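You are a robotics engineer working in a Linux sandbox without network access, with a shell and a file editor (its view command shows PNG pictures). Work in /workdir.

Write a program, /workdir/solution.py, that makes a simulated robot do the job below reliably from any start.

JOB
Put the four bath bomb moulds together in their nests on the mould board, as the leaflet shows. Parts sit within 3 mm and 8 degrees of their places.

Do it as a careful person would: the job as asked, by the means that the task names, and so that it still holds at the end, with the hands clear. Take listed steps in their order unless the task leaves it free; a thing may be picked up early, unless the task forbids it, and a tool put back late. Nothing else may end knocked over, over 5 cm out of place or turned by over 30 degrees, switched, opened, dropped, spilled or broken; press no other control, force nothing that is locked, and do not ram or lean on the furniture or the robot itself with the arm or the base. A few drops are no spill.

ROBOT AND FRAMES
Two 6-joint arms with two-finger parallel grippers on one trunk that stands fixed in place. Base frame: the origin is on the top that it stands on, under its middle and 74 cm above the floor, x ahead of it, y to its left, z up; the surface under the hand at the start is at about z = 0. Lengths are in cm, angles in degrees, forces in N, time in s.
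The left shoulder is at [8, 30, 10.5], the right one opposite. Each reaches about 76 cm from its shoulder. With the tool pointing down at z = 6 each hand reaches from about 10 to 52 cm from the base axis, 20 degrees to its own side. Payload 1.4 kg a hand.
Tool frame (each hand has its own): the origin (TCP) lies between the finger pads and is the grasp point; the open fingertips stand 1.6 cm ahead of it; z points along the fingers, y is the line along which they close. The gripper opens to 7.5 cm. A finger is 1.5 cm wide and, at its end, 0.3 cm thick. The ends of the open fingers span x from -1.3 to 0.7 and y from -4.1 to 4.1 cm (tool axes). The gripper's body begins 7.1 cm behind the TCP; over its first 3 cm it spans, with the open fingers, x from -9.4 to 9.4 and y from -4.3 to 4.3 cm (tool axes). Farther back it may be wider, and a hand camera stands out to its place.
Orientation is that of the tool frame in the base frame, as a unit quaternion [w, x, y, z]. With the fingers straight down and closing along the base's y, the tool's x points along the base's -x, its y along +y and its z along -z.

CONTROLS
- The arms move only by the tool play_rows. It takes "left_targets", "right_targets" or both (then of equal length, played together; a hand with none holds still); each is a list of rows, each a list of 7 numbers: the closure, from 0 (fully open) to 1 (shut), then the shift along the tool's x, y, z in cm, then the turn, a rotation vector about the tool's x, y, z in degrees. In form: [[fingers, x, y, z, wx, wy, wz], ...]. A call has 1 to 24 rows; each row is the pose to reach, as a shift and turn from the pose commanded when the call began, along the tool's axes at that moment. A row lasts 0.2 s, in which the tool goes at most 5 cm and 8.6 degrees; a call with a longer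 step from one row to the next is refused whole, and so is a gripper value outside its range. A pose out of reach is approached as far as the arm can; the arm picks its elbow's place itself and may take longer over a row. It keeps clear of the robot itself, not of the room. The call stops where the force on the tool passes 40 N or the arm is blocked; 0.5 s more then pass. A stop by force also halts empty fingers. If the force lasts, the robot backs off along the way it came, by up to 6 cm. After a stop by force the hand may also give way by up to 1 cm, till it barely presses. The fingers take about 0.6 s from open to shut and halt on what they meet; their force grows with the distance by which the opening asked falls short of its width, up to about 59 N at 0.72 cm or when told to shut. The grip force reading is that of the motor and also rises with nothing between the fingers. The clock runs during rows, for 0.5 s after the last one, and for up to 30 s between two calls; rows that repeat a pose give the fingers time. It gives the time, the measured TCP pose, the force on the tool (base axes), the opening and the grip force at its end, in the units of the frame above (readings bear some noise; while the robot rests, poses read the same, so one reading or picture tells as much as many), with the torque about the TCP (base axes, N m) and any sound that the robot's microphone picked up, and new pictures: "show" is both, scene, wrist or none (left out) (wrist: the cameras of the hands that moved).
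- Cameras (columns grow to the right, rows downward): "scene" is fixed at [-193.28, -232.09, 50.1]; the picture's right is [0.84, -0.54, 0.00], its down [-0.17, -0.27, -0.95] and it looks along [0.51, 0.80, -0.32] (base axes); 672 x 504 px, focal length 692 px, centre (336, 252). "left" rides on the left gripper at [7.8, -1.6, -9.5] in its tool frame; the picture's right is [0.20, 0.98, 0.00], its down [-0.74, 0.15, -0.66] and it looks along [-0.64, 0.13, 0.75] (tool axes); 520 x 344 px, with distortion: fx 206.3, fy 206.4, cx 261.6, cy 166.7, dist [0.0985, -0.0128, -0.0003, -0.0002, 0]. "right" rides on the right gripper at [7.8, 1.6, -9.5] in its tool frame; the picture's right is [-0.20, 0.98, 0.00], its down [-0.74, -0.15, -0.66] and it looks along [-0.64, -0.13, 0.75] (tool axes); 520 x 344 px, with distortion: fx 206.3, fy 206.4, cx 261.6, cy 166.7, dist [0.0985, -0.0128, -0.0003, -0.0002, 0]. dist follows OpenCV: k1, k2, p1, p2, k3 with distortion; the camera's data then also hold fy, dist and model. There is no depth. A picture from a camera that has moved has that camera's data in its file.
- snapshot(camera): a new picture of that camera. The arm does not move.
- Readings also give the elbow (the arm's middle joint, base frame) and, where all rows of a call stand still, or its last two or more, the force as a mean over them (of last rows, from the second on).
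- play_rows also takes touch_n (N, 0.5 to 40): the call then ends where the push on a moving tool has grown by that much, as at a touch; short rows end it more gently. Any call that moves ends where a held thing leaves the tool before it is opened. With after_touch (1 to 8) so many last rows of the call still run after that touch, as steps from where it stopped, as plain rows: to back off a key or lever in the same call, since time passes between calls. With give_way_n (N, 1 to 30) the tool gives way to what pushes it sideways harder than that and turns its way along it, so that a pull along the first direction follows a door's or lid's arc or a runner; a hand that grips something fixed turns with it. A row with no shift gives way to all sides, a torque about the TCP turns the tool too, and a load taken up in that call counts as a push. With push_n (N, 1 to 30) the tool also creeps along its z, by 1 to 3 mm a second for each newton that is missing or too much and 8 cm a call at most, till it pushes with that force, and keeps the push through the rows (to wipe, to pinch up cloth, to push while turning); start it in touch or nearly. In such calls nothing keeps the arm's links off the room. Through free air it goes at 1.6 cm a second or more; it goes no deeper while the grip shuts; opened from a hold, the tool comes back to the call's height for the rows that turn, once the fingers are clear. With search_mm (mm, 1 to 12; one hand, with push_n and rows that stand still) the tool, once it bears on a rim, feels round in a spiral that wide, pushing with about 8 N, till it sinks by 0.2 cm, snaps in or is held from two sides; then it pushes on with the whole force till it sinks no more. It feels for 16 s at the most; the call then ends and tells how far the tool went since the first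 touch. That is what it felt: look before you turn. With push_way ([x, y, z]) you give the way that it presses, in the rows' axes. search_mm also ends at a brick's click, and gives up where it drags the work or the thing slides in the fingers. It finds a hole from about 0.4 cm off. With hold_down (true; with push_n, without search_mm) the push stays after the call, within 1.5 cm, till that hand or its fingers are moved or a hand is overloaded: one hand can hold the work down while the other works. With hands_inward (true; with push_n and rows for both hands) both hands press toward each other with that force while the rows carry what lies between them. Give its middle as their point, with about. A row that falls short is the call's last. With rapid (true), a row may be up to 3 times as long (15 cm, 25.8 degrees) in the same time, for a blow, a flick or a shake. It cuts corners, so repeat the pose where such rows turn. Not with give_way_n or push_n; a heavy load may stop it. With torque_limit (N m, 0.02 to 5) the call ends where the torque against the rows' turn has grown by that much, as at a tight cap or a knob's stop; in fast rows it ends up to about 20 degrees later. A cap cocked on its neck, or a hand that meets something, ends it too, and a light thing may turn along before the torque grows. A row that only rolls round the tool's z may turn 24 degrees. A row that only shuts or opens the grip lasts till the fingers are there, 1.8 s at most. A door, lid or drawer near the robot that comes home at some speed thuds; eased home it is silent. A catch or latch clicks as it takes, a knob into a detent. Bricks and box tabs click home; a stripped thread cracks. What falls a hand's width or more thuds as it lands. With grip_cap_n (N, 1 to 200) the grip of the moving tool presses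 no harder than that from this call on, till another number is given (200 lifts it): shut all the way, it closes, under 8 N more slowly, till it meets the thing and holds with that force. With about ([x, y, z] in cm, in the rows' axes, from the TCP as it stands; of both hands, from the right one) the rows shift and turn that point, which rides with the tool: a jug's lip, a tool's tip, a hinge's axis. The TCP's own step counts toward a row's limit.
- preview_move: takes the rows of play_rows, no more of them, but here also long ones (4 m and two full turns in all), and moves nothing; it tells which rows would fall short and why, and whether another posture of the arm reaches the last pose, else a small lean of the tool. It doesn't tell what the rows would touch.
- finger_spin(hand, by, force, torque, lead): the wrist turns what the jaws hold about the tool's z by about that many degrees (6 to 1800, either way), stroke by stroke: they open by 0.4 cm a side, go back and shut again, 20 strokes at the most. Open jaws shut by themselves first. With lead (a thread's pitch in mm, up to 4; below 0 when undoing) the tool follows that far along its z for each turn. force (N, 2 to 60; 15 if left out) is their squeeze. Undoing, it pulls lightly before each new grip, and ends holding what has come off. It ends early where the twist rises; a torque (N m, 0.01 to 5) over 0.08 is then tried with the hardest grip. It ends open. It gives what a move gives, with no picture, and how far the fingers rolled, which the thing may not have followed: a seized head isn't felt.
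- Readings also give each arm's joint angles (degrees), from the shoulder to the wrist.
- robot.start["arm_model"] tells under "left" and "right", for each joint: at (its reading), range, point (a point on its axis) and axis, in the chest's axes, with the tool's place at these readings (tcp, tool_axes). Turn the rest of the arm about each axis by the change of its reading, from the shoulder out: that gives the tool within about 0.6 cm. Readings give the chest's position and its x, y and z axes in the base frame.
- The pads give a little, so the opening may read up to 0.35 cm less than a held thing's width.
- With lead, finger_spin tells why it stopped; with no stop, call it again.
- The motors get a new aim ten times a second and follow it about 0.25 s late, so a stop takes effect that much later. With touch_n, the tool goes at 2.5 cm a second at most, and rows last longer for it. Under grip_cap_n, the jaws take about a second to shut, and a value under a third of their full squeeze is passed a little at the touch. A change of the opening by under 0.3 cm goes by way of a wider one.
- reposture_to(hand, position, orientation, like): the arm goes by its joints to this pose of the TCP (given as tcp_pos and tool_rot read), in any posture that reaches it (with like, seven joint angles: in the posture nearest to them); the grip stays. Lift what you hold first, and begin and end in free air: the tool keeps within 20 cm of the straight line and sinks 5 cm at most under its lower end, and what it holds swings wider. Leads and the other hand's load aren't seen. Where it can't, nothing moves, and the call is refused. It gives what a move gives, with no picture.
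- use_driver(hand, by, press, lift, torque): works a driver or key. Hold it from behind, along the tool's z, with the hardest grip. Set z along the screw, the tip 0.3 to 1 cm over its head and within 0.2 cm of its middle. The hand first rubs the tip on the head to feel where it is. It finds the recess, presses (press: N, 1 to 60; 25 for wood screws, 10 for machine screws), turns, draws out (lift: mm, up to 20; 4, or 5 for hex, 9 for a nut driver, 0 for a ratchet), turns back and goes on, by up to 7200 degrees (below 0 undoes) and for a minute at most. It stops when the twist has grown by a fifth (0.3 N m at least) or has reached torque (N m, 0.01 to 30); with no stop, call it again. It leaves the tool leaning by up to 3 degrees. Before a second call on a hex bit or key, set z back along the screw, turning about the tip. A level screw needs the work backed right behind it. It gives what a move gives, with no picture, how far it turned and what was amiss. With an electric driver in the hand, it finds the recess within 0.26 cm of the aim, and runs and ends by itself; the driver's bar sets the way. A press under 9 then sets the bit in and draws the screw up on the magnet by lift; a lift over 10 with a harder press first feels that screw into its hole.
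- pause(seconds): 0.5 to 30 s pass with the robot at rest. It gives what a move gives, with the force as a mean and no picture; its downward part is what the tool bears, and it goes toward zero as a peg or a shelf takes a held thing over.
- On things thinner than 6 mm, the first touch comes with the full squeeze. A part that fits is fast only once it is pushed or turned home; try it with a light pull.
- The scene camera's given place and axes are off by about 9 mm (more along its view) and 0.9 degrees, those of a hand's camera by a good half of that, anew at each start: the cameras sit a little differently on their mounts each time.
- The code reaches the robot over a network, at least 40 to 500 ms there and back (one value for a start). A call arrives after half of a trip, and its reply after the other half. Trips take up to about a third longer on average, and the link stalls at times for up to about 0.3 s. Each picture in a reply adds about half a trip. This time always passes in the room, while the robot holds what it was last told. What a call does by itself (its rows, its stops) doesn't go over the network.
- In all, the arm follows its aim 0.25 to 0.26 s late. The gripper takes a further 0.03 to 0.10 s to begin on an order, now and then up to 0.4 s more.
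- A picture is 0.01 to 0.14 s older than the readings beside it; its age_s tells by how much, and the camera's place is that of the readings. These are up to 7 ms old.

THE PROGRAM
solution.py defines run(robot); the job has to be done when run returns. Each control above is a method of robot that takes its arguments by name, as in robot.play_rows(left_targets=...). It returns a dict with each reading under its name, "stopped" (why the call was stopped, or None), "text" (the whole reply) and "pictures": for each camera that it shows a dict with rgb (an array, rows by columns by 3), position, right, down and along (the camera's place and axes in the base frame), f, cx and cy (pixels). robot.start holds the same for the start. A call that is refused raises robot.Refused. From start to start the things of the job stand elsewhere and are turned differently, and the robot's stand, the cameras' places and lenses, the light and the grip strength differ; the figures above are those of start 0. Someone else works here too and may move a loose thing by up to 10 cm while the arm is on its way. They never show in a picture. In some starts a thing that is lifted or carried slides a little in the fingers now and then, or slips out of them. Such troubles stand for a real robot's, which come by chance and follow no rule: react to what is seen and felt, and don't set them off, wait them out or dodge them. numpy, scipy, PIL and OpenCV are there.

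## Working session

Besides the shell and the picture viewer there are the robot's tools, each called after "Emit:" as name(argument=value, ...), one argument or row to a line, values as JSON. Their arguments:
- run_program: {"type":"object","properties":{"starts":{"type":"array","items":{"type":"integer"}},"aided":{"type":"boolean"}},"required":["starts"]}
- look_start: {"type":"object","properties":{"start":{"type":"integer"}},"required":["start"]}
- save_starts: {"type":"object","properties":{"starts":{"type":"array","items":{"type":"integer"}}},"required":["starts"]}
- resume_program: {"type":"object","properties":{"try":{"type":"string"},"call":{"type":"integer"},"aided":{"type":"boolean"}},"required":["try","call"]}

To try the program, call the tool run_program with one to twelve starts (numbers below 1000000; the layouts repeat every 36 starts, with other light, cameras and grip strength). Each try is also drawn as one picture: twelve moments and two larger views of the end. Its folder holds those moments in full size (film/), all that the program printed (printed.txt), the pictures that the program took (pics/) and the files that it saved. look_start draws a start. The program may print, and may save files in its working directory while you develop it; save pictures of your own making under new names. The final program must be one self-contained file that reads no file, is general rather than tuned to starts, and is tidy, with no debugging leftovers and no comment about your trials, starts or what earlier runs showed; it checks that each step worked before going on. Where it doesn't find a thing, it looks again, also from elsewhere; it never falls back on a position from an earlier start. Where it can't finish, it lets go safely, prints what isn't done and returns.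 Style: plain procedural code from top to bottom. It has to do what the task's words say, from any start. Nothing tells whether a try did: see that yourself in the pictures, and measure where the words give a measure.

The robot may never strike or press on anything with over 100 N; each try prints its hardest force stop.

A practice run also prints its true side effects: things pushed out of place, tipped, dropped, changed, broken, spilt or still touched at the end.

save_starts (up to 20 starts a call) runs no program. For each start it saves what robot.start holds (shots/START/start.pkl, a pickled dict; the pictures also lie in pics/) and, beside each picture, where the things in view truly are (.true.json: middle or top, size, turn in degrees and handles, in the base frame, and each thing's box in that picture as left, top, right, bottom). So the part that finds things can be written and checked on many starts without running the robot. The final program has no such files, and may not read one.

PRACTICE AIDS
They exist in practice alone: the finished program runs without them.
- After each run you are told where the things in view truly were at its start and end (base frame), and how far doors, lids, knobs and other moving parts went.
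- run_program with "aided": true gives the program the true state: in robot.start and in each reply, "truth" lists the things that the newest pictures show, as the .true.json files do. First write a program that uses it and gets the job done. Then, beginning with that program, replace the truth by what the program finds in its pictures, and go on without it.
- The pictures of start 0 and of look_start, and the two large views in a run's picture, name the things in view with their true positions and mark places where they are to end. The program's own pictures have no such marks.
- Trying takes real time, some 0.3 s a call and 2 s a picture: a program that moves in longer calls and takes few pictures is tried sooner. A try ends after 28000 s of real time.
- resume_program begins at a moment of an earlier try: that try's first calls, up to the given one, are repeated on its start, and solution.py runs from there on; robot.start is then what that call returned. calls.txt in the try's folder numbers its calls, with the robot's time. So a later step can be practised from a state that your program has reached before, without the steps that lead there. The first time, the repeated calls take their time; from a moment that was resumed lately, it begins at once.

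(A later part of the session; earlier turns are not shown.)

```bash
cd /workdir; cat src/b_see.py
```

```text
# ---------------------------------------------------------------- what is known

def new_world(robot):
    """The arms, and a filter with room for each arm's errors and each thing's pose."""
    S = Record(robot=robot, arms={}, things={}, slots={}, views=[], leaflet=None, done=[],
               failed=[], shunned=[], lost=set(), slack=0.0)
    for k, name in enumerate(SHAPES):
        S.slots[name] = slice(42 + 6 * k, 48 + 6 * k)
    S.state = np.zeros(42 + 6 * len(SHAPES))
    S.cov = np.diag(np.r_[ARM_SPREAD, ARM_SPREAD, np.zeros(6 * len(SHAPES))] ** 2)
    for k, hand in enumerate(HANDS):
        picture = robot.start["pictures"][hand]
        base = np.add(robot.start["arm_model"][hand]["point"][0], robot.start["chest position"])
        base[2] = robot.start["chest position"][2]
        lens = Record(focal=np.array([picture["f"], picture["fy"]]), dist=np.array(picture["dist"], float),
                      centre=np.array([picture["cx"], picture["cy"]]), size=picture["rgb"].shape[1::-1])
        lens.rays = pixel_rays(lens)
        arm = Record(hand=hand, base=base, slot=slice(21 * k, 21 * k + 21), lens=lens, held=None,
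                     closure=0.0, sag=np.zeros(6), in_step=False)
        take_readings(arm, robot.start)
        axes = np.array([picture["right"], picture["down"], picture["along"]]).T
        arm.mount = inv(forward(arm, arm.q)) @ pose(Rotation.from_matrix(axes).as_matrix(), picture["position"])
        arm.aim = arm.seen_at = arm.q
        S.arms[hand] = arm
    return S


def take_readings(arm, reply):
    w, x, y, z = reply[arm.hand + "_tool_rot"]
    arm.q = inverse(arm, pose(Rotation.from_quat([x, y, z, w]).as_matrix(), reply[arm.hand + "_tcp_pos"]))
    arm.opening = reply[arm.hand + "_grip_width"]


def set_thing(S, name, on, T, spread):
    """Note a thing at T in the frame of what it is on: the table, the board or a hand."""
    slot = S.slots[name]
    S.things[name] = Record(on=on, T=T)
    S.state[slot], S.cov[slot], S.cov[:, slot] = 0, 0, 0
    loosen(S, name, spread)


def loosen(S, name, spread):
    """Add doubt to a thing's pose: across, up, in tilt and in yaw (cm and degrees)."""
    across, up, tilt, yaw = spread
    yaw *= family_of(name) != "round"
    S.cov[S.slots[name], S.slots[name]] += np.diag(np.r_[across, across, up, rad([tilt, tilt, yaw])] ** 2)


def own_pose(S, name, state=None):
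    return S.things[name].T @ nudge((S.state if state is None else state)[S.slots[name]])


def where(S, name, state=None):
    """A thing's pose in the base frame."""
    on, state = S.things[name].on, S.state if state is None else state
    if on in HANDS:
        under = true_tool(S.arms[on], S.arms[on].q, state[S.arms[on].slot])
    else:
        under = own_pose(S, "board", state) if on == "board" else np.eye(4)
    return under @ own_pose(S, name, state)


def fade_wobble(S, arm, q):
    """The wobble that the last picture showed holds only near the posture it was taken in."""
    keep = np.exp(-length(q - arm.seen_at) / 0.5 - 0.02)
    slot = slice(arm.slot.stop - 6, arm.slot.stop)
    S.state[slot] *= keep
    S.cov[slot] *= keep
    S.cov[:, slot] *= keep
    S.cov[slot, slot] += np.diag(WOBBLE ** 2) * (1 - keep ** 2)
    arm.seen_at = q


def camera_pose(S, view, state=None):
    arm = view.arm
    return true_tool(arm, view.q, (S.state if state is None else state)[..., arm.slot]) @ arm.mount


# ---------------------------------------------------------------- pictures

def pixels(lens, points):
    """Where points in the camera's frame show in its picture."""
    xy = points[..., :2] / np.maximum(points[..., 2:], 0.01)
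    r2 = np.minimum((xy ** 2).sum(-1, keepdims=True), 3.5)
    return np.clip(lens.centre + lens.focal * xy * (1 + lens.dist[0] * r2 + lens.dist[1] * r2 ** 2), -3e3, 3e3)


def pixel_rays(lens):
    bent = (vector(*np.meshgrid(*map(np.arange, lens.size))) - lens.centre) / lens.focal
    xy = bent
    for _ in range(12):
        r2 = (xy ** 2).sum(-1, keepdims=True)
        xy = bent / (1 + lens.dist[0] * r2 + lens.dist[1] * r2 ** 2)
    return vector(xy[..., 0], xy[..., 1], 1.0).astype(np.float32)


def in_frame(lens, uv, border):
    return ((uv > border) & (uv < np.subtract(lens.size, border + 1))).all(-1)


def sample(image, uv):
    uv = np.asarray(uv, np.float32)
    return cv2.remap(image, uv[..., 0], uv[..., 1], cv2.INTER_LINEAR)


def mask_of(lens, test):
    """A picture's mask from a test on a coarse grid of its rays."""
    rays = lens.rays[1::3, 1::3]
    coarse = test(rays.reshape(-1, 3)).reshape(rays.shape[:2]).astype(np.uint8)
    return cv2.resize(coarse, lens.size, interpolation=cv2.INTER_NEAREST) > 0


def gripper_mask(arm, opening):
    return mask_of(arm.lens, lambda rays: hidden_by_gripper(opening, arm.mount[:3, 3], apply(arm.mount, 50 * rays)))


def make_view(arm, picture):
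    """A picture, white-balanced, with each pixel's colour as a point on the hue plane."""
    view = Record(arm=arm, q=arm.q, opening=arm.opening, rgb=picture["rgb"], free=~gripper_mask(arm, arm.opening))
    image = cv2.GaussianBlur(view.rgb.astype(np.float32), (0, 0), 0.6)
    shown = image[view.free][::7]
    bright = shown[shown.min(1) >= np.percentile(shown.min(1), 40)]
    view.image = image * np.float32(190 / np.maximum(np.median(bright, 0), 1))
    r, g, b = np.moveaxis((view.image + 8) / (view.image.sum(2, keepdims=True) + 24), 2, 0)
    view.chroma = vector((2 * r - g - b) / 6 ** 0.5, (g - b) / 2 ** 0.5).astype(np.float32)
    return view


def colour_mask(view, family, strength=0.055):
    hue, tolerance = rad(HUE[family])
    chroma = cv2.GaussianBlur(view.chroma, (0, 0), 0.7)
    near = abs(wrap(np.arctan2(chroma[..., 1], chroma[..., 0]) - hue)) < tolerance
    return near & (length(chroma) > strength) & (view.image.max(2) > 30)


def across_edges(image, uv, normal, reach):
    """The picture along short lines across edge points, in half pixels."""
    steps = np.arange(-reach - 1, reach + 1.1, 0.5)
    return steps[1:-1], sample(image, uv[:, None] + normal[:, None] * steps[:, None])


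def strongest(steps, strength, reach):
    """Offset and height of the best peak in each row, nearer ones preferred."""
    peaks = np.zeros_like(strength)
    middle = strength[:, 1:-1]
    peaks[:, 1:-1] = middle * ((middle >= strength[:, :-2]) & (middle > strength[:, 2:]))
    j = np.clip((peaks * np.exp(-(steps / reach) ** 2)).argmax(1), 1, len(steps) - 2)
    i = np.arange(len(j))
    a, b, c = strength[i, j - 1], strength[i, j], strength[i, j + 1]
    return steps[j] + 0.5 * np.clip(0.5 * (a - c) / np.minimum(a - 2 * b + c, -1e-6), -1, 1), peaks[i, j]


def edge_lines(lens, C, points, ways, outward):
    """Edge points in the picture, with normals that point off the thing."""
    uv = pixels(lens, apply(C, points))
    normal = (pixels(lens, apply(C, points + 0.01 * ways)) - uv)[:, ::-1] * [1, -1]
    normal /= length(normal)[:, None] + 1e-9
    off = pixels(lens, apply(C, points + 0.01 * outward)) - uv
    return uv, normal * np.where((normal * off).sum(1) < 0, -1, 1)[:, None]


def edge_errors(lens, C, points, found, normal):
    """Distances of edge points from the edges found, and their slopes for a nudge of the thing."""
    moved = C @ nudge(np.vstack([np.zeros(6), 1e-4 * np.eye(6)]))
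    errors = ((pixels(lens, apply(moved, points)) - found) * normal).sum(-1)
    return errors[0], (errors[1:] - errors[0]).T / 1e-4


def fit_mount(arm, views):
    """Find how the camera sits on the gripper from the outlines of the open fingers."""
    rows = [(np.add(a, s * np.subtract(b, a)), np.subtract(b, a), (0, side, 0)) for line, side in FINGER_EDGES
            for a, b in zip(line, line[1:]) for s in np.linspace(0.05, 0.95, 12)]
    points, ways, outward = np.array(rows).transpose(1, 0, 2)
    points, ways, outward = on_fingers(points, FULL_OPENING), on_fingers(ways, 0), on_fingers(outward, 0)
    image = np.mean([view.image.max(2) for view in views], 0)
    given = C = inv(arm.mount)
    prior = np.diag(np.r_[[0.5] * 3, [0.008] * 3] ** -2.0)
    for reach in (24, 24, 16, 16, 10, 10, 6, 6, 4, 4, 3, 3, 2, 2):
        uv, normal = edge_lines(arm.lens, C, points, ways, outward)
        steps, shade = across_edges(image, uv, normal, reach)
        offset, strength = strongest(steps, np.maximum(shade[:, 2:] - shade[:, :-2], 0), reach)
        for _ in range(2):
            error, J = edge_errors(arm.lens, C, points, uv + normal * offset[:, None], normal)
            J = J @ adjoint(C)
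            weight = np.clip((strength - 5) / 15, 0, 1) / (1 + (error / (0.3 * reach)) ** 2) / (0.5 * reach) ** 2
            pull = J.T @ (weight * error) + prior @ twist(C @ inv(given))
            C = nudge(-np.linalg.solve(J.T @ (J * weight[:, None]) + prior, pull)) @ C
    arm.mount = inv(C)


# ---------------------------------------------------------------- fitting known shapes

def in_camera(S, view, name, state=None):
    if S.things[name].on == view.arm.hand:
        return inv(view.arm.mount) @ own_pose(S, name, state)
    return inv(camera_pose(S, view, state)) @ where(S, name, state)


def visible_edges(S, view, name, state):
    """A thing's edge points in sight: their places, directions and outward ways, and which are on its outline."""
    shape, C, arm = SHAPES[name], in_camera(S, view, name, state), view.arm
    eye = inv(C)[:3, 3]
    a, b = (((eye - shape.points) * face).sum(1) > 0 for face in (shape.face, shape.other))
    seen = apply(C, shape.points)
    crease = a & b & (shape.ways[:, 2] == 0) & ~shape.thin
    k = np.flatnonzero(((a != b) | crease) & (seen[:, 2] > 1) & in_frame(arm.lens, pixels(arm.lens, seen), 6))
    outward = shape.face + shape.other
    k = k[~hidden_by_walls(shape.walls, eye, shape.points[k] + 0.004 * outward[k])]
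    k = k[~hidden_by_gripper(view.opening, arm.mount[:3, 3], apply(arm.mount, seen[k]))]
    for other in S.things:
        if other == name or (other == "board" and S.things[name].on != "board"):
            continue
        D = in_camera(S, view, other, state)
        middle = apply(D, [(0, 0, 2.5)])[0]
        if other == "board" or (length(np.cross(seen[k], middle)) < 4.5 * length(seen[k])).any():
            k = k[~hidden_by_walls(SHAPES[other].fat_walls, inv(D)[:3, 3], apply(inv(D), seen[k]))]
    beyond = eye + 3 * (shape.points[k] + 0.02 * outward[k] - eye)
    outline = (a[k] != b[k]) & ~hidden_by_walls(shape.walls, eye, beyond)
    if name == "board":
        if any(thing.on != "table" for thing in S.things.values()):
            outline &= ~shape.hollow[k] | (shape.other[k, 2] < 0)
        k, outline = k[outline], outline[outline]
    on_cap = (a[k] != b[k]) & (a[k] == (((eye - shape.points[k]) * outward[k]).sum(1) > 0))
    points = shape.points[k] - shape.bevel[k] * np.where(on_cap[:, None], shape.face[k], shape.other[k])
    return Record(points=points, ways=shape.ways[k], outward=outward[k], outline=outline,
                  hollow=shape.hollow[k] & ~outline)


def match_edges(view, name, C, edges, reach):
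    """Look across a thing's edges for dark rims, for its colour's border or, close by, for any step."""
    uv, normal = edge_lines(view.arm.lens, C, edges.points, edges.ways, edges.outward)
    steps, shade = across_edges(view.image, uv, normal, reach)
    change = shade[:, 2:] - shade[:, :-2]
    if name == "board":
        strength = np.maximum(change.mean(2) - 6, 0)
    else:
        hue = rad(HUE[family_of(name)][0])
        colour = across_edges(view.chroma, uv, normal, reach + 1)[1] @ [np.cos(hue), np.sin(hue)]
        if reach > 3:
            strength = 500 * np.maximum(colour[:, 2:-4] - colour[:, 4:-2], 0) * edges.outline[:, None]
        else:
            border = np.clip((colour[:, :-6] - colour[:, 6:]) / (0.4 * abs(colour[:, :-6]) + 0.02), 0.3, 1)
            strength = length(change) / 1.7 * np.where(edges.outline[:, None], border, 1)
            strength *= ~edges.hollow[:, None] | (change.sum(2) < 0)
    offset, strength = strongest(steps, strength, reach)
    offset += edges.outline * (0.26 if name == "board" else 0.45)
    return uv + normal * offset[:, None], normal, np.clip((strength - 2.5) / 7, 0, 1)


def state_slopes(S, view, name, state, camera_slopes):
    """How a thing's pose as the camera sees it changes with the filter's state."""
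    slopes, on = np.zeros((6, len(state))), S.things[name].on
    slopes[:, S.slots[name]] = np.eye(6)
    if on == "board":
        slopes[:, S.slots["board"]] = adjoint(own_pose(S, name, state))
    if on != view.arm.hand:
        slopes[:, view.arm.slot] = -adjoint(in_camera(S, view, name, state)) @ camera_slopes
    return slopes


def fit_edges(S, view, names, reaches, start=None):
    """An iterated Kalman update on the things' edges. It changes nothing yet.

    Gives the new state and covariance, how surprising they are, and for each thing
    the number of edge points in sight and the share of them that fit.
    """
    lens, state = view.arm.lens, S.state if start is None else start
    varied = S.state + 1e-4 * np.eye(len(state))[view.arm.slot]
    camera_slopes = twist(inv(camera_pose(S, view)) @ camera_pose(S, view, varied)).T / 1e-4
    for step, reach in enumerate(reaches):
        if step in (0, len(reaches) - 3):
            edges = {name: visible_edges(S, view, name, state) for name in names}
            fits = {name: (0, 0.0) for name in names}
        found = {name: match_edges(view, name, in_camera(S, view, name, state), edges[name], reach)
                 for name in names if len(edges[name].points) > 8}
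        for _ in range(2):
            A, g = np.zeros_like(S.cov), np.zeros_like(state)
            for name, (spots, normal, sure) in found.items():
                points = edges[name].points
                C = in_camera(S, view, name, state)
                error, J = edge_errors(lens, C, points, spots, normal)
                weight = sure / (1 + (error / (0.25 * reach)) ** 2) / (0.3 * reach) ** 2
                weight *= min(1, 100 / (sure.sum() + 1))
                slopes = state_slopes(S, view, name, state, camera_slopes)
                A += slopes.T @ (J.T @ (J * weight[:, None])) @ slopes
                g -= slopes.T @ (J.T @ (weight * error))
                close = abs(error) < 0.6 + 5 / length(C[:3, 3])
                fits[name] = (len(points), float(np.mean(close & (sure > 0.2))))
            spread = np.eye(len(state)) + A @ S.cov
            pull = np.linalg.solve(spread, g + A @ (state - S.state))
            state = S.state + S.cov @ pull
    cov = np.linalg.solve(spread.T, S.cov)
    return Record(state=state, cov=(cov + cov.T) / 2, surprise=pull @ S.cov @ pull, fits=fits)


def fits_well(name, fit):
    count, share = fit.fits[name]
    return count >= 25 and share >= 0.55


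def observe(S, view, names, reaches=(5, 3, 3, 2, 2)):
    """Update the filter with those of the things that show where they are expected. Gives their names."""
    fade_wobble(S, view.arm, view.q)
    names, loosened = [name for name in names if name in S.things], False
    while names:
        fit = fit_edges(S, view, names, reaches)
        poor = [name for name in names if not fits_well(name, fit)]
        if not loosened and (fit.surprise > 30 or any(fit.fits[name][0] >= 25 for name in poor)):
            loosened, before = True, S.cov.copy()
            for name in names:
                loosen(S, name, (0.2, 0.2, 3, 4) if S.things[name].on in HANDS else (0.2, 0, 0, 2))
        elif poor:
            names = [name for name in names if name not in poor]
        else:
            S.state, S.cov = fit.state, fit.cov
            return names
    if loosened:
        S.cov = before
    return []


# ---------------------------------------------------------------- finding things

def hidden_by_scenery(S, eye, points):
    back = inv(S.leaflet)
    return np.any([hidden_by_hull(corners, apply(back, [eye])[0], apply(back, points))
                   for corners in leaflet_boxes()], 0)


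def from_above(S, view, image, xs, ys, z):
    """A picture laid out on a level plane, with the mask of the cells that it shows."""
    points = apply(inv(camera_pose(S, view)), vector(*np.meshgrid(xs, ys), z))
    uv = pixels(view.arm.lens, points)
    shown = (sample(view.free.astype(np.uint8), uv) > 0) & (points[..., 2] > 1) & (length(points) < 55)
    return sample(image, uv), shown


def board_guesses(S, view):
    """Poses at which the dark nest rims, and the parts in them, would match the picture best."""
    cell, half = 0.4, 24
    xs, ys = np.arange(-5, 68, cell), np.arange(-85, 70, cell)
    dark = cv2.morphologyEx(view.image.max(2), cv2.MORPH_BLACKHAT, np.ones((15, 15), np.uint8))
    rims = [SHAPES["board"].points[SHAPES["board"].other[:, 2] > 0]]
    rims += [apply(flat(*at, 0), np.c_[grow(outline_of(f), by), outline_of(f)[:, 0]])
             for f, at in NEST.items() for by in (-0.5, -1.0, 1.7)]
    layers = [(np.minimum(dark / 60, 1), RIM_TOP, rims[0], np.vstack(rims[1:]))]
    for family in sorted({family_of(name) for name, thing in S.things.items() if thing.on == "board"}):
        top = max(own_pose(S, name)[2, 3] + min(HEIGHT[kind_of(name)], 4.4) for name, thing in S.things.items()
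                  if thing.on == "board" and family_of(name) == family and kind_of(name) != "plunger")
        ring = np.c_[polygon(1.4, 12) + NEST[family], np.zeros(12)]
        layers.append((0.25 * colour_mask(view, family).astype(np.float32), top - 0.5, ring, None))
    maps = [np.multiply(*from_above(S, view, image, xs, ys, z)) for image, z, _, _ in layers]
    rows, columns = np.nonzero(maps[0])
    if len(rows) < 100:
        return []
    crop = np.s_[max(rows.min() - 5, 0):rows.max() + 5, max(columns.min() - 5, 0):columns.max() + 5]
    maps = [cv2.GaussianBlur(layer[crop], (0, 0), 1.0) for layer in maps]
    guesses = []
    for yaw in rad(np.arange(0, 360, 6)):
        score = 0
        for layer, (_, _, plus, minus) in zip(maps, layers):
            kernel = np.zeros((2 * half + 1, 2 * half + 1), np.float32)
            for points, sign in ((plus, 1), (minus, -1)):
                if points is not None:
                    at = np.clip(np.round(points @ turn(2, yaw).T / cell).astype(int) + half, 0, 2 * half)
                    np.add.at(kernel, (at[:, 1], at[:, 0]), sign / len(points))
            score = score + cv2.filter2D(layer, -1, kernel, borderType=cv2.BORDER_CONSTANT)
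        i, j = np.unravel_index(score.argmax(), score.shape)
        guesses.append((score[i, j], flat(xs[crop[1]][j], ys[crop[0]][i], 0, yaw)))
    guesses.sort(key=lambda guess: -guess[0])
    distinct = []
    for score, T in guesses:
        if score > 0.1 and all(length(twist(inv(T) @ other) * [1, 1, 1, 1, 1, 8]) > 2.5 for other in distinct):
            distinct.append(T)
    return distinct[:5]


def period_of(name):
    return 2 * np.pi / SYMMETRY.get(family_of(name), 1)


def locate(S, view, name, guesses, reaches, least_share, least_count=25):
    """Fit a thing from each guess (on, pose, spread) and note the best fit, if it is good.

    Where the thing has not moved since it was last seen, this also sharpens the arm's errors.
    """
    fade_wobble(S, view.arm, view.q)
    before, best = (S.things, S.state, S.cov), None
    for on, T, spread in guesses:
        S.things, S.state, S.cov = (kept.copy() for kept in before)
        set_thing(S, name, on, T, spread)
        fit = fit_edges(S, view, [name], reaches)
        count, share = fit.fits[name]
        if count >= least_count and share > least_share and fit.surprise < 35:
            least_share, best = share, (S.things, fit.state, fit.cov)
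            C = in_camera(S, view, name, fit.state)
            if share > 0.9:
                break
    S.things, S.state, S.cov = before
    if best is None:
        return False
    if name in S.things and S.things[name].on == best[0][name].on:
        change = inv(in_camera(S, view, name)) @ C
        rest = 0 if family_of(name) == "round" else wrap(yaw_of(change), period_of(name))
        alike = flat(0, 0, 0, rest - yaw_of(change))
        start = S.state.copy()
        start[S.slots[name]] = twist(nudge(start[S.slots[name]]) @ change @ alike)
        if length(change[:3, 3]) < 8 and abs(rest) < 0.3:
            fit = fit_edges(S, view, [name], (3, 2, 2), start)
            if fit.fits[name][1] > least_share - 0.1 and fit.surprise < 25:
                S.state, S.cov = fit.state, fit.cov
                return True
    S.things, S.state, S.cov = best
    return True


def find_board(S, view):
    bare = not any(thing.on == "board" for thing in S.things.values())
    guesses = [("table", T, (3, 0.03, 0.05, 8)) for T in board_guesses(S, view)]
    return locate(S, view, "board", guesses, (10, 8, 6, 4, 3, 2, 2), 0.85 if bare else 0.75, 170 if bare else 80)


def find_leaflet(S, views):
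    """Find the leaflet by its coloured drawings. Its frame is at the middle of its foot."""
    maps = [(inv(camera_pose(S, view)), view.arm.lens, view.free.astype(np.float32),
             {f: cv2.GaussianBlur(colour_mask(view, f, 0.04).astype(np.float32), (0, 0), 3) for f in DRAWINGS})
            for view in views if camera_pose(S, view)[0, 2] > 0.2]

    def scores(poses):
        total = 0
        for family, spots in DRAWINGS.items():
            left, up = np.transpose(spots)
            points = apply(poses, vector(up * np.sin(LEAFLET_TILT), left, up * np.cos(LEAFLET_TILT)))
            colour, shown = 0, 0.3
            for back, lens, free, colours in maps:
                uv = pixels(lens, apply(back, points))
                colour, shown = colour + sample(colours[family] * free, uv), shown + sample(free, uv)
            total = total + (colour / shown).sum(1)
        return total

    best = S.leaflet
    if best is None:
        poses = flat(*np.reshape(np.meshgrid(np.arange(28, 56, 1.5), np.arange(-60, 45, 1.2), 0, 0), (4, -1)))
        best = poses[scores(poses).argmax()]
    for step in (0.8, 0.5, 0.25):
        x, y, yaw = np.reshape(np.meshgrid(*[np.arange(-3, 4) * step] * 3), (3, -1))
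        poses = best @ flat(x, y, 0, yaw / 20)
        best = poses[scores(poses).argmax()]
    if scores(best[None])[0] < 3.5:
        return False
    S.leaflet = best
    return True


def silhouette(lens, name, C, origin=(0, 0), size=None):
    mask = np.zeros((size or lens.size)[::-1], np.uint8)
    for outer, _, low, high, *_ in SHAPES[name].prisms:
        rings = vector(outer[:, 0], outer[:, 1], np.array([[low], [high]]))
        uv = np.int32(8 * (pixels(lens, apply(C, rings)) - origin))
        for ring in uv:
            cv2.fillPoly(mask, [ring], 1, shift=3)
        for side in np.stack([uv[0], uv[1], np.roll(uv[1], 1, 0), np.roll(uv[0], 1, 0)], 1):
            cv2.fillConvexPoly(mask, side, 1, shift=3)
    return mask > 0


def find_blobs(S, view, family):
    """Patches of a family's colour on the table, each with the mask of where it could have shown."""
    lens, camera = view.arm.lens, camera_pose(S, view)
    free = view.free & ~mask_of(lens, lambda rays: hidden_by_scenery(
        S, camera[:3, 3], on_level(camera, rays, 2.0)))
    for name, thing in S.things.items():
        if name != "board" and (thing.on == view.arm.hand or name in S.done):
            C = in_camera(S, view, name)
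            if C[2, 3] > 3:
                free &= cv2.dilate(silhouette(lens, name, C).astype(np.uint8), np.ones((5, 5))) == 0
    mask = cv2.morphologyEx((colour_mask(view, family) & free).astype(np.uint8), cv2.MORPH_CLOSE, np.ones((3, 3)))
    for other in HUE:
        if other != family:
            free &= ~colour_mask(view, other)
    blobs = []
    for contour in cv2.findContours(mask, cv2.RETR_EXTERNAL, cv2.CHAIN_APPROX_SIMPLE)[0]:
        if cv2.contourArea(contour) > 100:
            filled = cv2.drawContours(np.zeros_like(mask), [contour], -1, 1, -1)
            filled = cv2.morphologyEx(filled, cv2.MORPH_OPEN, np.ones((3, 3))) > 0
            if filled.sum() > 100:
                ray = lens.rays[filled].mean(0)
                at = on_level(camera, ray[None], 2.0)[0]
                reach = length(at - camera[:3, 3])
                if reach < 60 and 3 < filled.sum() * (reach / lens.focal[0]) ** 2 / length(ray) ** 3 < 70:
                    rim = cv2.dilate(np.pad(filled, 2).astype(np.uint8), np.ones((5, 5))) > np.pad(filled, 2)
                    blobs.append(Record(mask=filled, free=free | filled, whole=np.pad(free, 2)[rim].mean()))
    return blobs


def on_level(camera, rays, z):
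    """Where rays of a camera meet a level plane; those that miss it end far off."""
    ways = rays @ camera[:3, :3].T
    return camera[:3, 3] + ways * ((z - camera[2, 3]) / np.minimum(ways[:, 2], -0.05))[:, None]


def match_blob(S, view, blob, name, stances):
    """How well a part covers a blob in each stance: a list of (overlap, pose), the best first."""
    lens, camera = view.arm.lens, camera_pose(S, view)
    x, y, w, h = cv2.boundingRect(blob.mask.astype(np.uint8))
    pad = max(w, h) // 2
    origin, size = (x - pad, y - pad), (w + 2 * pad, h + 2 * pad)
    mask, free = (np.pad(m, pad)[y:y + size[1], x:x + size[0]] for m in (blob.mask, blob.free))
    rays = np.pad(lens.rays, ((pad, pad), (pad, pad), (0, 0)), "edge")[y:y + size[1], x:x + size[0]]
    aim, middle, matches = on_level(camera, rays[mask].mean(0)[None], 0.0)[0], None, []
    for stance in stances:
        centre = apply(stance, [(0, 0, HEIGHT[kind_of(name)] / 2)])[0]
        middle = on_level(camera, rays[mask].mean(0)[None], centre[2])[0] if middle is None else middle
        for step in range(3 if matches else 5):
            T = pose(t=middle - centre) @ stance
            drawn = silhouette(lens, name, inv(camera) @ T, origin, size)
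            shown = drawn & free
            if shown.sum() < 20:
                return sorted(matches, key=lambda match: -match[0])
            at = on_level(camera, rays[shown].mean(0)[None], 0.0)[0]
            way = middle - camera[:3, 3]
            way += (aim - at) * -way[2] / camera[2, 3]
            scale = np.sqrt(shown.sum() / mask.sum()) * (1 - 0.5 / np.sqrt(mask.sum()))
            level = np.clip(camera[2, 3] + scale * way[2], centre[2] - 1.0, centre[2] + 1.5)
            middle = camera[:3, 3] + way * (level - camera[2, 3]) / way[2]
        if shown.sum() > 0.6 * drawn.sum():
            matches.append(((shown & mask).sum() / (shown | mask).sum(), T))
    return sorted(matches, key=lambda match: -match[0])


def upright_stances(name):
    period = period_of(name)
    return [flat(0, 0, TRAY_FLOOR / 2, yaw) for yaw in np.arange(0, period - 0.01, rad(12 + 20 * (period < 0.6)))]


def find_parts(S, view, wanted, least_whole=0.5):
    """Look for loose parts in a picture and note those found. Gives their names."""
    found, camera = [], camera_pose(S, view)
    for family in sorted({family_of(name) for name in wanted}):
        loose = [name for name in ORDER if family_of(name) == family and name not in S.done
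                 and name != view.arm.held]
        offers = []
        for blob in find_blobs(S, view, family):
            if blob.whole < least_whole:
                continue
            matches = {name: match_blob(S, view, blob, name, upright_stances(name)) for name in loose}
            best = max([match[0][0] for match in matches.values() if match], default=0)
            offers += [(match[0][0], name, match, blob) for name, match in matches.items()
                       if match and match[0][0] > max(0.74, best - 0.02) and name in wanted]
        taken = []
        for best, name, matches, blob in sorted(offers, key=lambda offer: -offer[0]):
            if name in found or any(blob is other for other in taken):
                continue
            poses = []
            for overlap, T in matches:
                if overlap > best - 0.04 and all(abs(wrap(yaw_of(T) - yaw_of(other), period_of(name)))
                                                 > rad(20) for other in poses):
                    way = apply(T, [(0, 0, 2)])[0] - camera[:3, 3]
                    poses.append(pose(t=way * (TRAY_FLOOR / 2 - T[2, 3]) / way[2]) @ T)
            guesses = [("table", T, (1.5, 0.22, 0.1, 12)) for T in poses[:3]]
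            if locate(S, view, name, guesses, (6, 5, 4, 3, 2, 2), 0.58, 35):
                found.append(name)
                taken.append(blob)
    return found
```

```bash
cd /workdir; cat src/c_move.py
```

```text
# ---------------------------------------------------------------- keeping clear

def arm_balls(arm, q, opening):
    """Balls that cover the hand and, after those, the arm: centres, radii and how many are the hand's."""
    (shoulder, elbow, wrist, centre), T = arm_points(arm, q)
    body = np.vstack([BODY_BALLS, (*arm.mount[:3, 3], 2.0)])
    pitch = q[..., 1:4].sum(-1)
    motor = vector(-np.cos(pitch) * np.cos(q[..., 0]), -np.cos(pitch) * np.sin(q[..., 0]), np.sin(pitch))
    links = [centre, centre + 3 * motor, centre + 6.5 * motor, wrist, (2 * wrist + elbow) / 3,
             (wrist + 2 * elbow) / 3, elbow, (elbow + shoulder) / 2]
    points = [apply(T, on_fingers(FINGER_POINTS, opening)), apply(T, body[:, :3]), np.stack(links, -2)]
    radii = np.r_[np.zeros(2 * len(FINGER_POINTS)), body[:, 3], 3.3, 3.3, 3.3, 3.8, 3.8, 3.8, 5, 4.5]
    return np.concatenate(points, -2), radii, len(radii) - len(links)


def posts_of(S, name):
    """Upright cylinders that cover a part: x, y, radius, top."""
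    T, height = where(S, name), HEIGHT[kind_of(name)]
    if tilt_of(T) > 0.2:
        x, y, z = apply(T, [(0, 0, height / 2)])[0]
        return [(x, y, 3.8, z + 3)]
    x, y, z = T[:3, 3]
    if kind_of(name) == "plunger":
        return [(x, y, 2.5, z + 1.6), (x, y, 1.35, z + height)]
    return [(x, y, 2.5 if kind_of(name) == "base" else 2.9, z + height)]


def post_gaps(points, posts):
    x, y, radius, top = np.transpose(posts)
    out = np.hypot(points[..., :1] - x, points[..., 1:2] - y) - radius
    up = points[..., 2:] - top
    return (np.hypot(np.maximum(out, 0), np.maximum(up, 0)) + np.minimum(np.maximum(out, up), 0)).min(-1)


def hull_gaps(points, corners):
    planes = ConvexHull(corners).equations
    return (points @ planes[:, :3].T + planes[:, 3]).max(-1)


def load_points(name):
    """Points round the bottom and the top of a part."""
    top = 1.3 if kind_of(name) == "plunger" else 2.8
    return np.vstack([np.c_[polygon(2.8, 10), np.zeros(10)], np.c_[polygon(top, 6), [HEIGHT[kind_of(name)]] * 6]])


def body_gaps(S, arm, points, on_hand):
    """How far points of an arm are from the mast and the feet of the arms."""
    posts = [(-0.5, 0, 3.5, 99), (-0.9, 0, 7, 4.6), (*S.arms[HANDS[arm.hand == "left"]].base[:2], 8, 16)]
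    own = post_gaps(points, [(*arm.base[:2], 6, 15)]) + 99 * (np.arange(points.shape[-2]) >= on_hand)
    return np.minimum(post_gaps(points, posts), own)


def clearance(S, arm, q, opening, skip=(), load=None):
    """The room left, beyond a safe margin, at these true joint angles; and the lowest point's height."""
    points, radii, on_hand = arm_balls(arm, q, opening)
    floor = np.full(len(radii), 1.0)
    floor[[0, 1, len(FINGER_POINTS), len(FINGER_POINTS) + 1]] = -1.0
    if load is not None:
        points = np.concatenate([apply(forward(arm, q), load), points], -2)
        radii, floor = np.r_[np.zeros(len(load)), radii], np.r_[np.full(len(load), -1.0), floor]
        on_hand += len(load)
    other = S.arms[HANDS[arm.hand == "left"]]
    gaps = [points[..., 2] - floor, (body_gaps(S, arm, points, on_hand) + radii + 1.2) / 2]
    posts = [post for name, thing in S.things.items() if name != "board" and name not in skip
             and thing.on not in HANDS for post in posts_of(S, name)]
    if posts:
        gaps.append(post_gaps(points, posts) - 0.5)
    if "board" not in skip:
        gaps.append(hull_gaps(points, apply(where(S, "board"), box_corners((-9, -9, -5), (9, 9, RIM_TOP)))) - 0.2)
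    gaps += [(hull_gaps(points, apply(S.leaflet, corners)) + radii) / 2 - 0.15 for corners in leaflet_boxes()]
    gaps.append(S.leaflet[0, 3] + 22 - points[..., 0])
    centres, sizes, _ = arm_balls(other, other.q, other.opening)
    for centre, size in zip(centres[-15:], sizes[-15:]):
        gaps.append(length(points - centre) - size - 4)
    return (np.min(gaps, 0) - radii).min(-1) + S.slack, (points[..., 2] - radii).min(-1)


def joint_room(q):
    return np.minimum(q - JOINT_LOW, JOINT_HIGH - q).min(-1)


def pose_costs(S, arm, T, opening, skip=()):
    """How awkward tool poses are; infinite where out of reach or too near to anything."""
    q = inverse(arm, T)
    room = joint_room(q - S.state[arm.slot][:6]) - rad(1)
    costs, ok = np.full(room.shape, np.inf), room > 0
    if ok.any():
        gap = clearance(S, arm, q[ok], np.broadcast_to(opening, ok.shape)[ok], skip)[0]
        costs[ok] = np.where(gap > 0, 3 * np.exp(-np.maximum(gap, 0) / 0.55) + 1.5 * np.exp(-room[ok] / rad(4))
                             + 0.05 * q[ok][:, 5] ** 2 + 0.3 * q[ok][:, 4] ** 2, np.inf)
    return costs


# ---------------------------------------------------------------- moving

def to_polar(arm, T):
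    """A tool pose about the arm's axis: bearing, radius, height, yaw, lean, bank and outward tilt."""
    x, y, _ = T[:3, 3] - arm.base
    bearing = np.arctan2(y, x)
    yaw, pitch, bank = Rotation.from_matrix(turn(2, -bearing) @ T[:3, :3] @ DOWN).as_euler("ZYX")
    return np.array([bearing, np.hypot(x, y), T[2, 3], yaw, -pitch, bank, 0])


def from_polar(arm, polar):
    bearing, radius, z, yaw, lean, bank, tilt = np.moveaxis(np.asarray(polar, float), -1, 0)
    R = turn(2, bearing) @ turn(1, -tilt) @ turn(2, yaw) @ turn(1, -lean) @ turn(0, bank) @ DOWN
    return pose(R, vector(arm.base[0] + radius * np.cos(bearing), arm.base[1] + radius * np.sin(bearing), z))


def polar_gap(a, b):
    return length((b - a) * [(a[1] + b[1]) / 2, 1, 1, 12, 15, 15, 15])


def path_through(arm, corners):
    legs = [np.linspace(a, b, int(polar_gap(a, b) / 1.5) + 2)[1:] for a, b in zip(corners, corners[1:])]
    return from_polar(arm, np.vstack([corners[:1]] + legs))


def rows_for(arm, poses):
    steps = twist(inv(forward(arm, arm.aim)) @ poses)
    rows = np.c_[np.full(len(steps), arm.closure), steps[:, :3], np.degrees(steps[:, 3:])]
    return {arm.hand + "_targets": rows.tolist()}


def kept_from(S, arm, q):
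    """Which of these joint commands the robot's own guard would cut short. It is asked only near its body."""
    q = q[np.linspace(0, len(q) - 1, min(len(q), 24)).round().astype(int)]
    points, radii, on_hand = arm_balls(arm, q, arm.opening)
    short = None
    if (body_gaps(S, arm, points, on_hand) - radii).min() < 3:
        try:
            short = re.search(r"fall short: row ([\d, ]+)", S.robot.preview_move(**rows_for(arm, forward(arm, q)))["text"])
        except S.robot.Refused:
            pass
    return np.isin(np.arange(1, len(q) + 1), list(map(int, re.findall(r"\d+", short[1]))) if short else [])


def clear_paths(S, arm, goal, opening):
    """Paths to a goal that keep clear: first the shortest that are high enough to pass over any part."""
    a, b = to_polar(arm, tool_now(S, arm)), to_polar(arm, goal)
    load = apply(own_pose(S, arm.held), load_points(arm.held)) if arm.held else None
    random, routes, others = np.random.default_rng(0), [[a, b]], []
    for k in range(500):
        height, radius, tilt = random.uniform((8, 18, -0.3), (20, 55, 0.4))
        vias = np.array([a, b])
        vias[:, 1] = np.clip(vias[:, 1], min(radius, 22), radius)
        vias[:, 2] = np.maximum(vias[:, 2], height)
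        vias[:, 6] = max(tilt, 0) * (k % 3 > 0)
        if k % 2:
            vias += random.normal(0, (0.15, 3, 1.5, 0.2, 0.1, 0, 0), (2, 7))
        routes.append([a, *vias, b])
    for route in sorted(routes, key=lambda route: sum(map(polar_gap, route, route[1:]))):
        path = path_through(arm, route)
        q = inverse(arm, path)
        room = joint_room(q - S.state[arm.slot][:6])
        if room.min() < min(room[0], room[-1], rad(2)) - 0.005:
            continue
        gap, lowest = clearance(S, arm, q, opening, load=load)
        way = np.r_[0, np.cumsum(length(np.diff(path[:, :3, 3], axis=0)))]
        spare = gap - np.minimum(1.2, np.minimum(gap[0] + 0.15 * way, gap[-1] + 0.15 * (way[-1] - way)))
        aside = [length(path[:, :2, 3] - path[end, :2, 3]) for end in (0, -1)]
        above = lowest - np.minimum(7, np.minimum(lowest[0] + 0.6 * aside[0], lowest[-1] + 0.6 * aside[1]))
        if spare.min() > -0.2 and above.min() > -1:
            yield path
        elif spare.min() > -0.2 or gap.min() > min(gap[0], gap[-1], 0) - 0.1:
            others.append((min(spare.min(), -0.2) + 0.1 * min(above.min(), 0), path))
    yield from (path for _, path in sorted(others, key=lambda other: -other[0]))


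def plan_path(S, arm, goal, opening, onward=()):
    """A clear path to a goal that the robot's guard lets the arm follow, and go on from to further poses."""
    for _, path in zip(range(12), clear_paths(S, arm, goal, opening)):
        short = kept_from(S, arm, joints_for(S, arm, np.array([*path[1:], *onward])) + arm.sag)
        if not short.any():
            return path
        if short[-1]:
            break
    raise NoWay("there is no clear way for the %s arm" % arm.hand)


def play(S, arm, poses, **options):
    """Play commanded poses as rows. A stop is trouble."""
    try:
        reply = S.robot.play_rows(**rows_for(arm, poses), **options)
    except S.robot.Refused as refusal:
        raise Trouble("a move was refused: %s" % refusal)
    take_readings(arm, reply)
    arm.aim = inverse(arm, poses[-1])
    if reply["stopped"] or "out of reach" in reply["text"]:
        arm.aim, arm.in_step = arm.q, False
        raise Trouble("the %s arm stopped: %s" % (arm.hand, reply["stopped"] or "it fell short"))
    return reply


def get_in_step(S, arm):
    """Go to a pose given outright, so that the commanded pose is known again."""
    T = raised(forward(arm, arm.aim), 0.3)
    x, y, z, w = Rotation.from_matrix(T[:3, :3]).as_quat()
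    try:
        take_readings(arm, S.robot.reposture_to(hand=arm.hand, position=T[:3, 3].tolist(), orientation=[w, x, y, z]))
    except S.robot.Refused:
        return
    arm.aim, arm.in_step = inverse(arm, T), True


def stand(S, arm, **options):
    return play(S, arm, forward(arm, arm.aim)[None], **options)


def look(S, arm):
    return make_view(arm, stand(S, arm, show="wrist")["pictures"][arm.hand])


def set_opening(S, arm, opening):
    arm.closure = float(np.clip(1 - opening / FULL_OPENING, 0, 1))
    stand(S, arm, grip_cap_n=GRIP_FORCE)


def drag(motion):
    """How far the command has to lead the joints against their friction in this motion."""
    return FRICTION * np.tanh(motion / rad(0.15))


def note_sag(arm, motion, trust):
    """What the joints trail their command by, beyond friction, is sag under their load."""
    arm.sag = np.clip(arm.sag + trust * (arm.aim - arm.q - drag(motion) - arm.sag), -rad(2), rad(2))


def follow(S, arm, path):
    """Run along true tool poses, starting and ending each call gently."""
    q = np.clip(joints_for(S, arm, path) + arm.sag, JOINT_LOW, JOINT_HIGH)
    q += (arm.aim - q[0]) * np.linspace(1, 0, len(q))[:, None]
    steps = twist(inv(forward(arm, q[:-1])) @ forward(arm, q[1:]))
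    effort = np.r_[0, np.cumsum(np.maximum(length(steps[:, :3]) / 2.6, length(steps[:, 3:]) / rad(5.2)) + 1e-6)]
    marks = np.linspace(0, effort[-1], int(effort[-1] / 21) + 2)
    for start, end in zip(marks, marks[1:]):
        s = np.linspace(0, 1, int(end - start) + 4)[1:]
        at = start + (end - start) * s * s * (3 - 2 * s)
        play(S, arm, forward(arm, vector(*[np.interp(at, effort, angles) for angles in q.T])))
    note_sag(arm, q[-1] - q[-2], 0.8)


def swing_to(S, arm, polar):
    follow(S, arm, path_through(arm, [to_polar(arm, tool_now(S, arm)), np.array(polar, float)]))


def home_of(arm):
    return np.array([rad(55) * np.sign(arm.base[1]), 22, 19, 0, rad(20), 0, 0])


def park(S, arm):
    if polar_gap(to_polar(arm, tool_now(S, arm)), home_of(arm)) > 5:
        follow(S, arm, plan_path(S, arm, from_polar(arm, home_of(arm)), arm.opening))


def travel(S, arm, goal, opening=None, onward=()):
    """Take an arm to a pose, with the other arm out of its way and, if given, a new opening."""
    park(S, S.arms[HANDS[arm.hand == "left"]])
    fade_wobble(S, arm, joints_for(S, arm, goal))
    path = plan_path(S, arm, goal, opening or arm.opening, onward)
    if opening:
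        set_opening(S, arm, opening)
    follow(S, arm, path)
    if not arm.in_step:
        get_in_step(S, arm)


def creep(S, arm, goal, tolerance, tries, point=np.eye(4), free=True):
    """Bring a point that rides with the tool straight to a pose close by, making up for sag and friction."""
    wanted = joints_for(S, arm, goal @ inv(point))
    if joint_room(wanted) < -rad(2):
        raise Trouble("the %s arm is at the end of its reach" % arm.hand)
    for _ in range(tries):
        q, start, end = arm.q, forward(arm, arm.q), forward(arm, wanted)
        step = twist(inv(start) @ end)
        if max(length(((end - start) @ point)[:3, 3] * (1, 1, 0.5)), 4 * length(step[3:])) < tolerance:
            break
        count = min(21, int(max(length(step[:3]) / 0.7, length(step[3:]) / rad(3))) + 1)
        path = inverse(arm, start @ nudge(np.minimum(np.arange(count + 2) / count, 1)[:, None] * step))
        path = np.clip(path + arm.sag + drag(wanted - q), JOINT_LOW, JOINT_HIGH)[count == 1:]
        if count > 1 and kept_from(S, arm, path).any():
            raise Trouble("the %s arm would come too near the robot's body" % arm.hand)
        play(S, arm, forward(arm, path))
        note_sag(arm, arm.q - q, 0.4 * free)


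def raised(T, height):
    return pose(t=vector(0, 0, height)) @ T


# ---------------------------------------------------------------- looking round

def sweep(S, arm, bearings, lean):
    """Pictures from a ring so near to the arm's own axis that nothing on the table reaches it."""
    for bearing in bearings:
        swing_to(S, arm, (rad(bearing) * np.sign(arm.base[1]), 22, 19, 0, rad(lean), 0, 0))
        S.views.append(look(S, arm))
    swing_to(S, arm, home_of(arm))


def survey(S):
    """Find the board and the leaflet, and with them the errors of both arms and their cameras."""
    for arm in S.arms.values():
        swing_to(S, arm, np.r_[to_polar(arm, tool_now(S, arm))[0], home_of(arm)[1:]])
        get_in_step(S, arm)
        swing_to(S, arm, home_of(arm))
    for bearings, lean in (((45, 15, -15, -45, -70), 15), ((30, 0, -30, -58), 28), ((30, 0, -30, -58), 10)):
        for arm in S.arms.values():
            sweep(S, arm, bearings, lean)
            views = [view for view in S.views if view.arm is arm]
            if len(views) == len(bearings):
                fit_mount(arm, views)
                for view in views:
                    view.free = ~gripper_mask(arm, view.opening)
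        if sum(find_board(S, view) for view in S.views) and find_leaflet(S, S.views):
            return
        S.things = {}
    raise Trouble("the board or the leaflet is not to be seen")


def viewpoints(S, arm, spots):
    """Clear poses to look from, and how well each shows each spot."""
    grid = np.meshgrid(rad(np.arange(-100, 101, 20)), (20, 28, 36, 44), (13, 18), rad([-95, -50, 0, 50, 95]),
                       rad([-15, 5, 25]), 0, 0)
    poses = from_polar(arm, np.reshape(grid, (7, -1)).T)
    poses = poses[pose_costs(S, arm, poses, FULL_OPENING) < 0.7]
    cameras = poses @ arm.mount
    seen = apply(inv(cameras), spots)
    uv = pixels(arm.lens, seen)
    room = cv2.distanceTransform(np.pad(~gripper_mask(arm, FULL_OPENING), 1).astype(np.uint8), cv2.DIST_L2, 3)
    whole = (seen[..., 2] > 1) & (sample(room, uv) > 3.5 * arm.lens.focal[0] / np.maximum(seen[..., 2], 1))
    steep = (cameras[:, 2:3, 3] - spots[:, 2]) / length(seen)
    return poses, whole * np.clip((55 - length(seen)) / 25, 0, 1) * np.clip((steep - 0.25) / 0.3, 0, 1)


def search(S, spots, interest, found, most):
    """Look from one place after another, at what is of most interest, until found(view) says so."""
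    options = {hand: viewpoints(S, arm, spots) for hand, arm in S.arms.items()}
    interest = np.array(interest, float)
    for _ in range(most):
        gains = {}
        for hand, (poses, shows) in options.items():
            far = length(twist(inv(tool_now(S, S.arms[hand])) @ poses) * [1, 1, 1, 10, 10, 10])
            gains[hand] = shows @ interest / (1 + far / 150)
        hand = max(gains, key=lambda hand: gains[hand].max(initial=0))
        if gains[hand].max(initial=0) == 0:
            break
        k, (poses, shows) = gains[hand].argmax(), options[hand]
        interest *= 1 - 0.85 * shows[k]
        shows[length(twist(inv(poses[k]) @ poses) * [1, 1, 1, 10, 10, 10]) < 9] = 0
        try:
            travel(S, S.arms[hand], poses[k])
        except Trouble:
            continue
        S.views.append(look(S, S.arms[hand]))
        if found(S.views[-1]):
            return True
    return False


def table_spots(S):
    """A grid over the part of the table that belongs to the job."""
    x, y = np.reshape(np.meshgrid(np.arange(-40, 18, 3), np.arange(-54, 49, 3)), (2, -1))
    spots = apply(S.leaflet, vector(x, y, 2.0))
    outside = np.min([hull_gaps(spots, apply(S.leaflet, corners)) for corners in leaflet_boxes()], 0) > 1
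    return spots[outside & (post_gaps(spots, [(0, 0, 6, 9)] + [(*arm.base[:2], 6, 9) for arm in S.arms.values()]) > 0)]


def search_parts(S, names, most=24):
    """Look for parts, first about where they were last seen, then all over the table."""
    spots, missing = table_spots(S), set(names)
    interest = np.ones(len(spots))
    for name in names:
        if name in S.things:
            interest += 60 * np.exp(-(length(spots - where(S, name)[:3, 3]) / 11) ** 2)
            del S.things[name]
        S.lost.discard(name)
    if len(names) > 1:
        for view in S.views:
            interest *= 1 - 0.7 * shown_in(S, view, spots)

    def found(view):
        missing.difference_update(find_parts(S, view, [name for name in ORDER if name not in S.done], 0.85))
        return not missing

    return search(S, spots, interest, found, most)


def search_board(S):
    """Look for the board about where it was last seen, then farther off."""
    spots = table_spots(S)
    interest = 0.02 + np.exp(-(length(spots - where(S, "board")[:3, 3]) / 13) ** 2)
    if not search(S, spots, interest, lambda view: find_board(S, view), 14):
        raise Trouble("the board is not to be seen")
    S.lost.discard("board")


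def shown_in(S, view, spots):
    seen = apply(inv(camera_pose(S, view)), spots)
    free = cv2.erode(view.free.astype(np.uint8), np.ones((41, 41)), borderValue=0)
    return (seen[:, 2] > 1) & (length(seen) < 42) & (sample(free, pixels(view.arm.lens, seen)[None])[0] > 0)


def study_board(S):
    """Look at the board from several sides with each arm, which shows the arms' errors."""
    spots = apply(where(S, "board"), [(*at, RIM_TOP) for at in NEST.values()])
    for arm in S.arms.values():
        poses, shows = viewpoints(S, arm, spots)
        q, visited = inverse(arm, poses), [view.q for view in S.views if view.arm is arm]
        for _ in range(3):
            novelty = np.min([length((q - other) * [2, 2, 2, 1.5, 1.5, 0.7]) for other in visited], 0)
            worth = np.minimum(novelty, 1.5) * np.maximum(shows.sum(1) - 2.2, 0)
            if worth.max(initial=0) > 0:
                visited.append(q[worth.argmax()])
                try:
                    travel(S, arm, poses[worth.argmax()])
                except Trouble:
                    continue
                S.views.append(look(S, arm))
                find_board(S, S.views[-1])
    find_leaflet(S, S.views)
```

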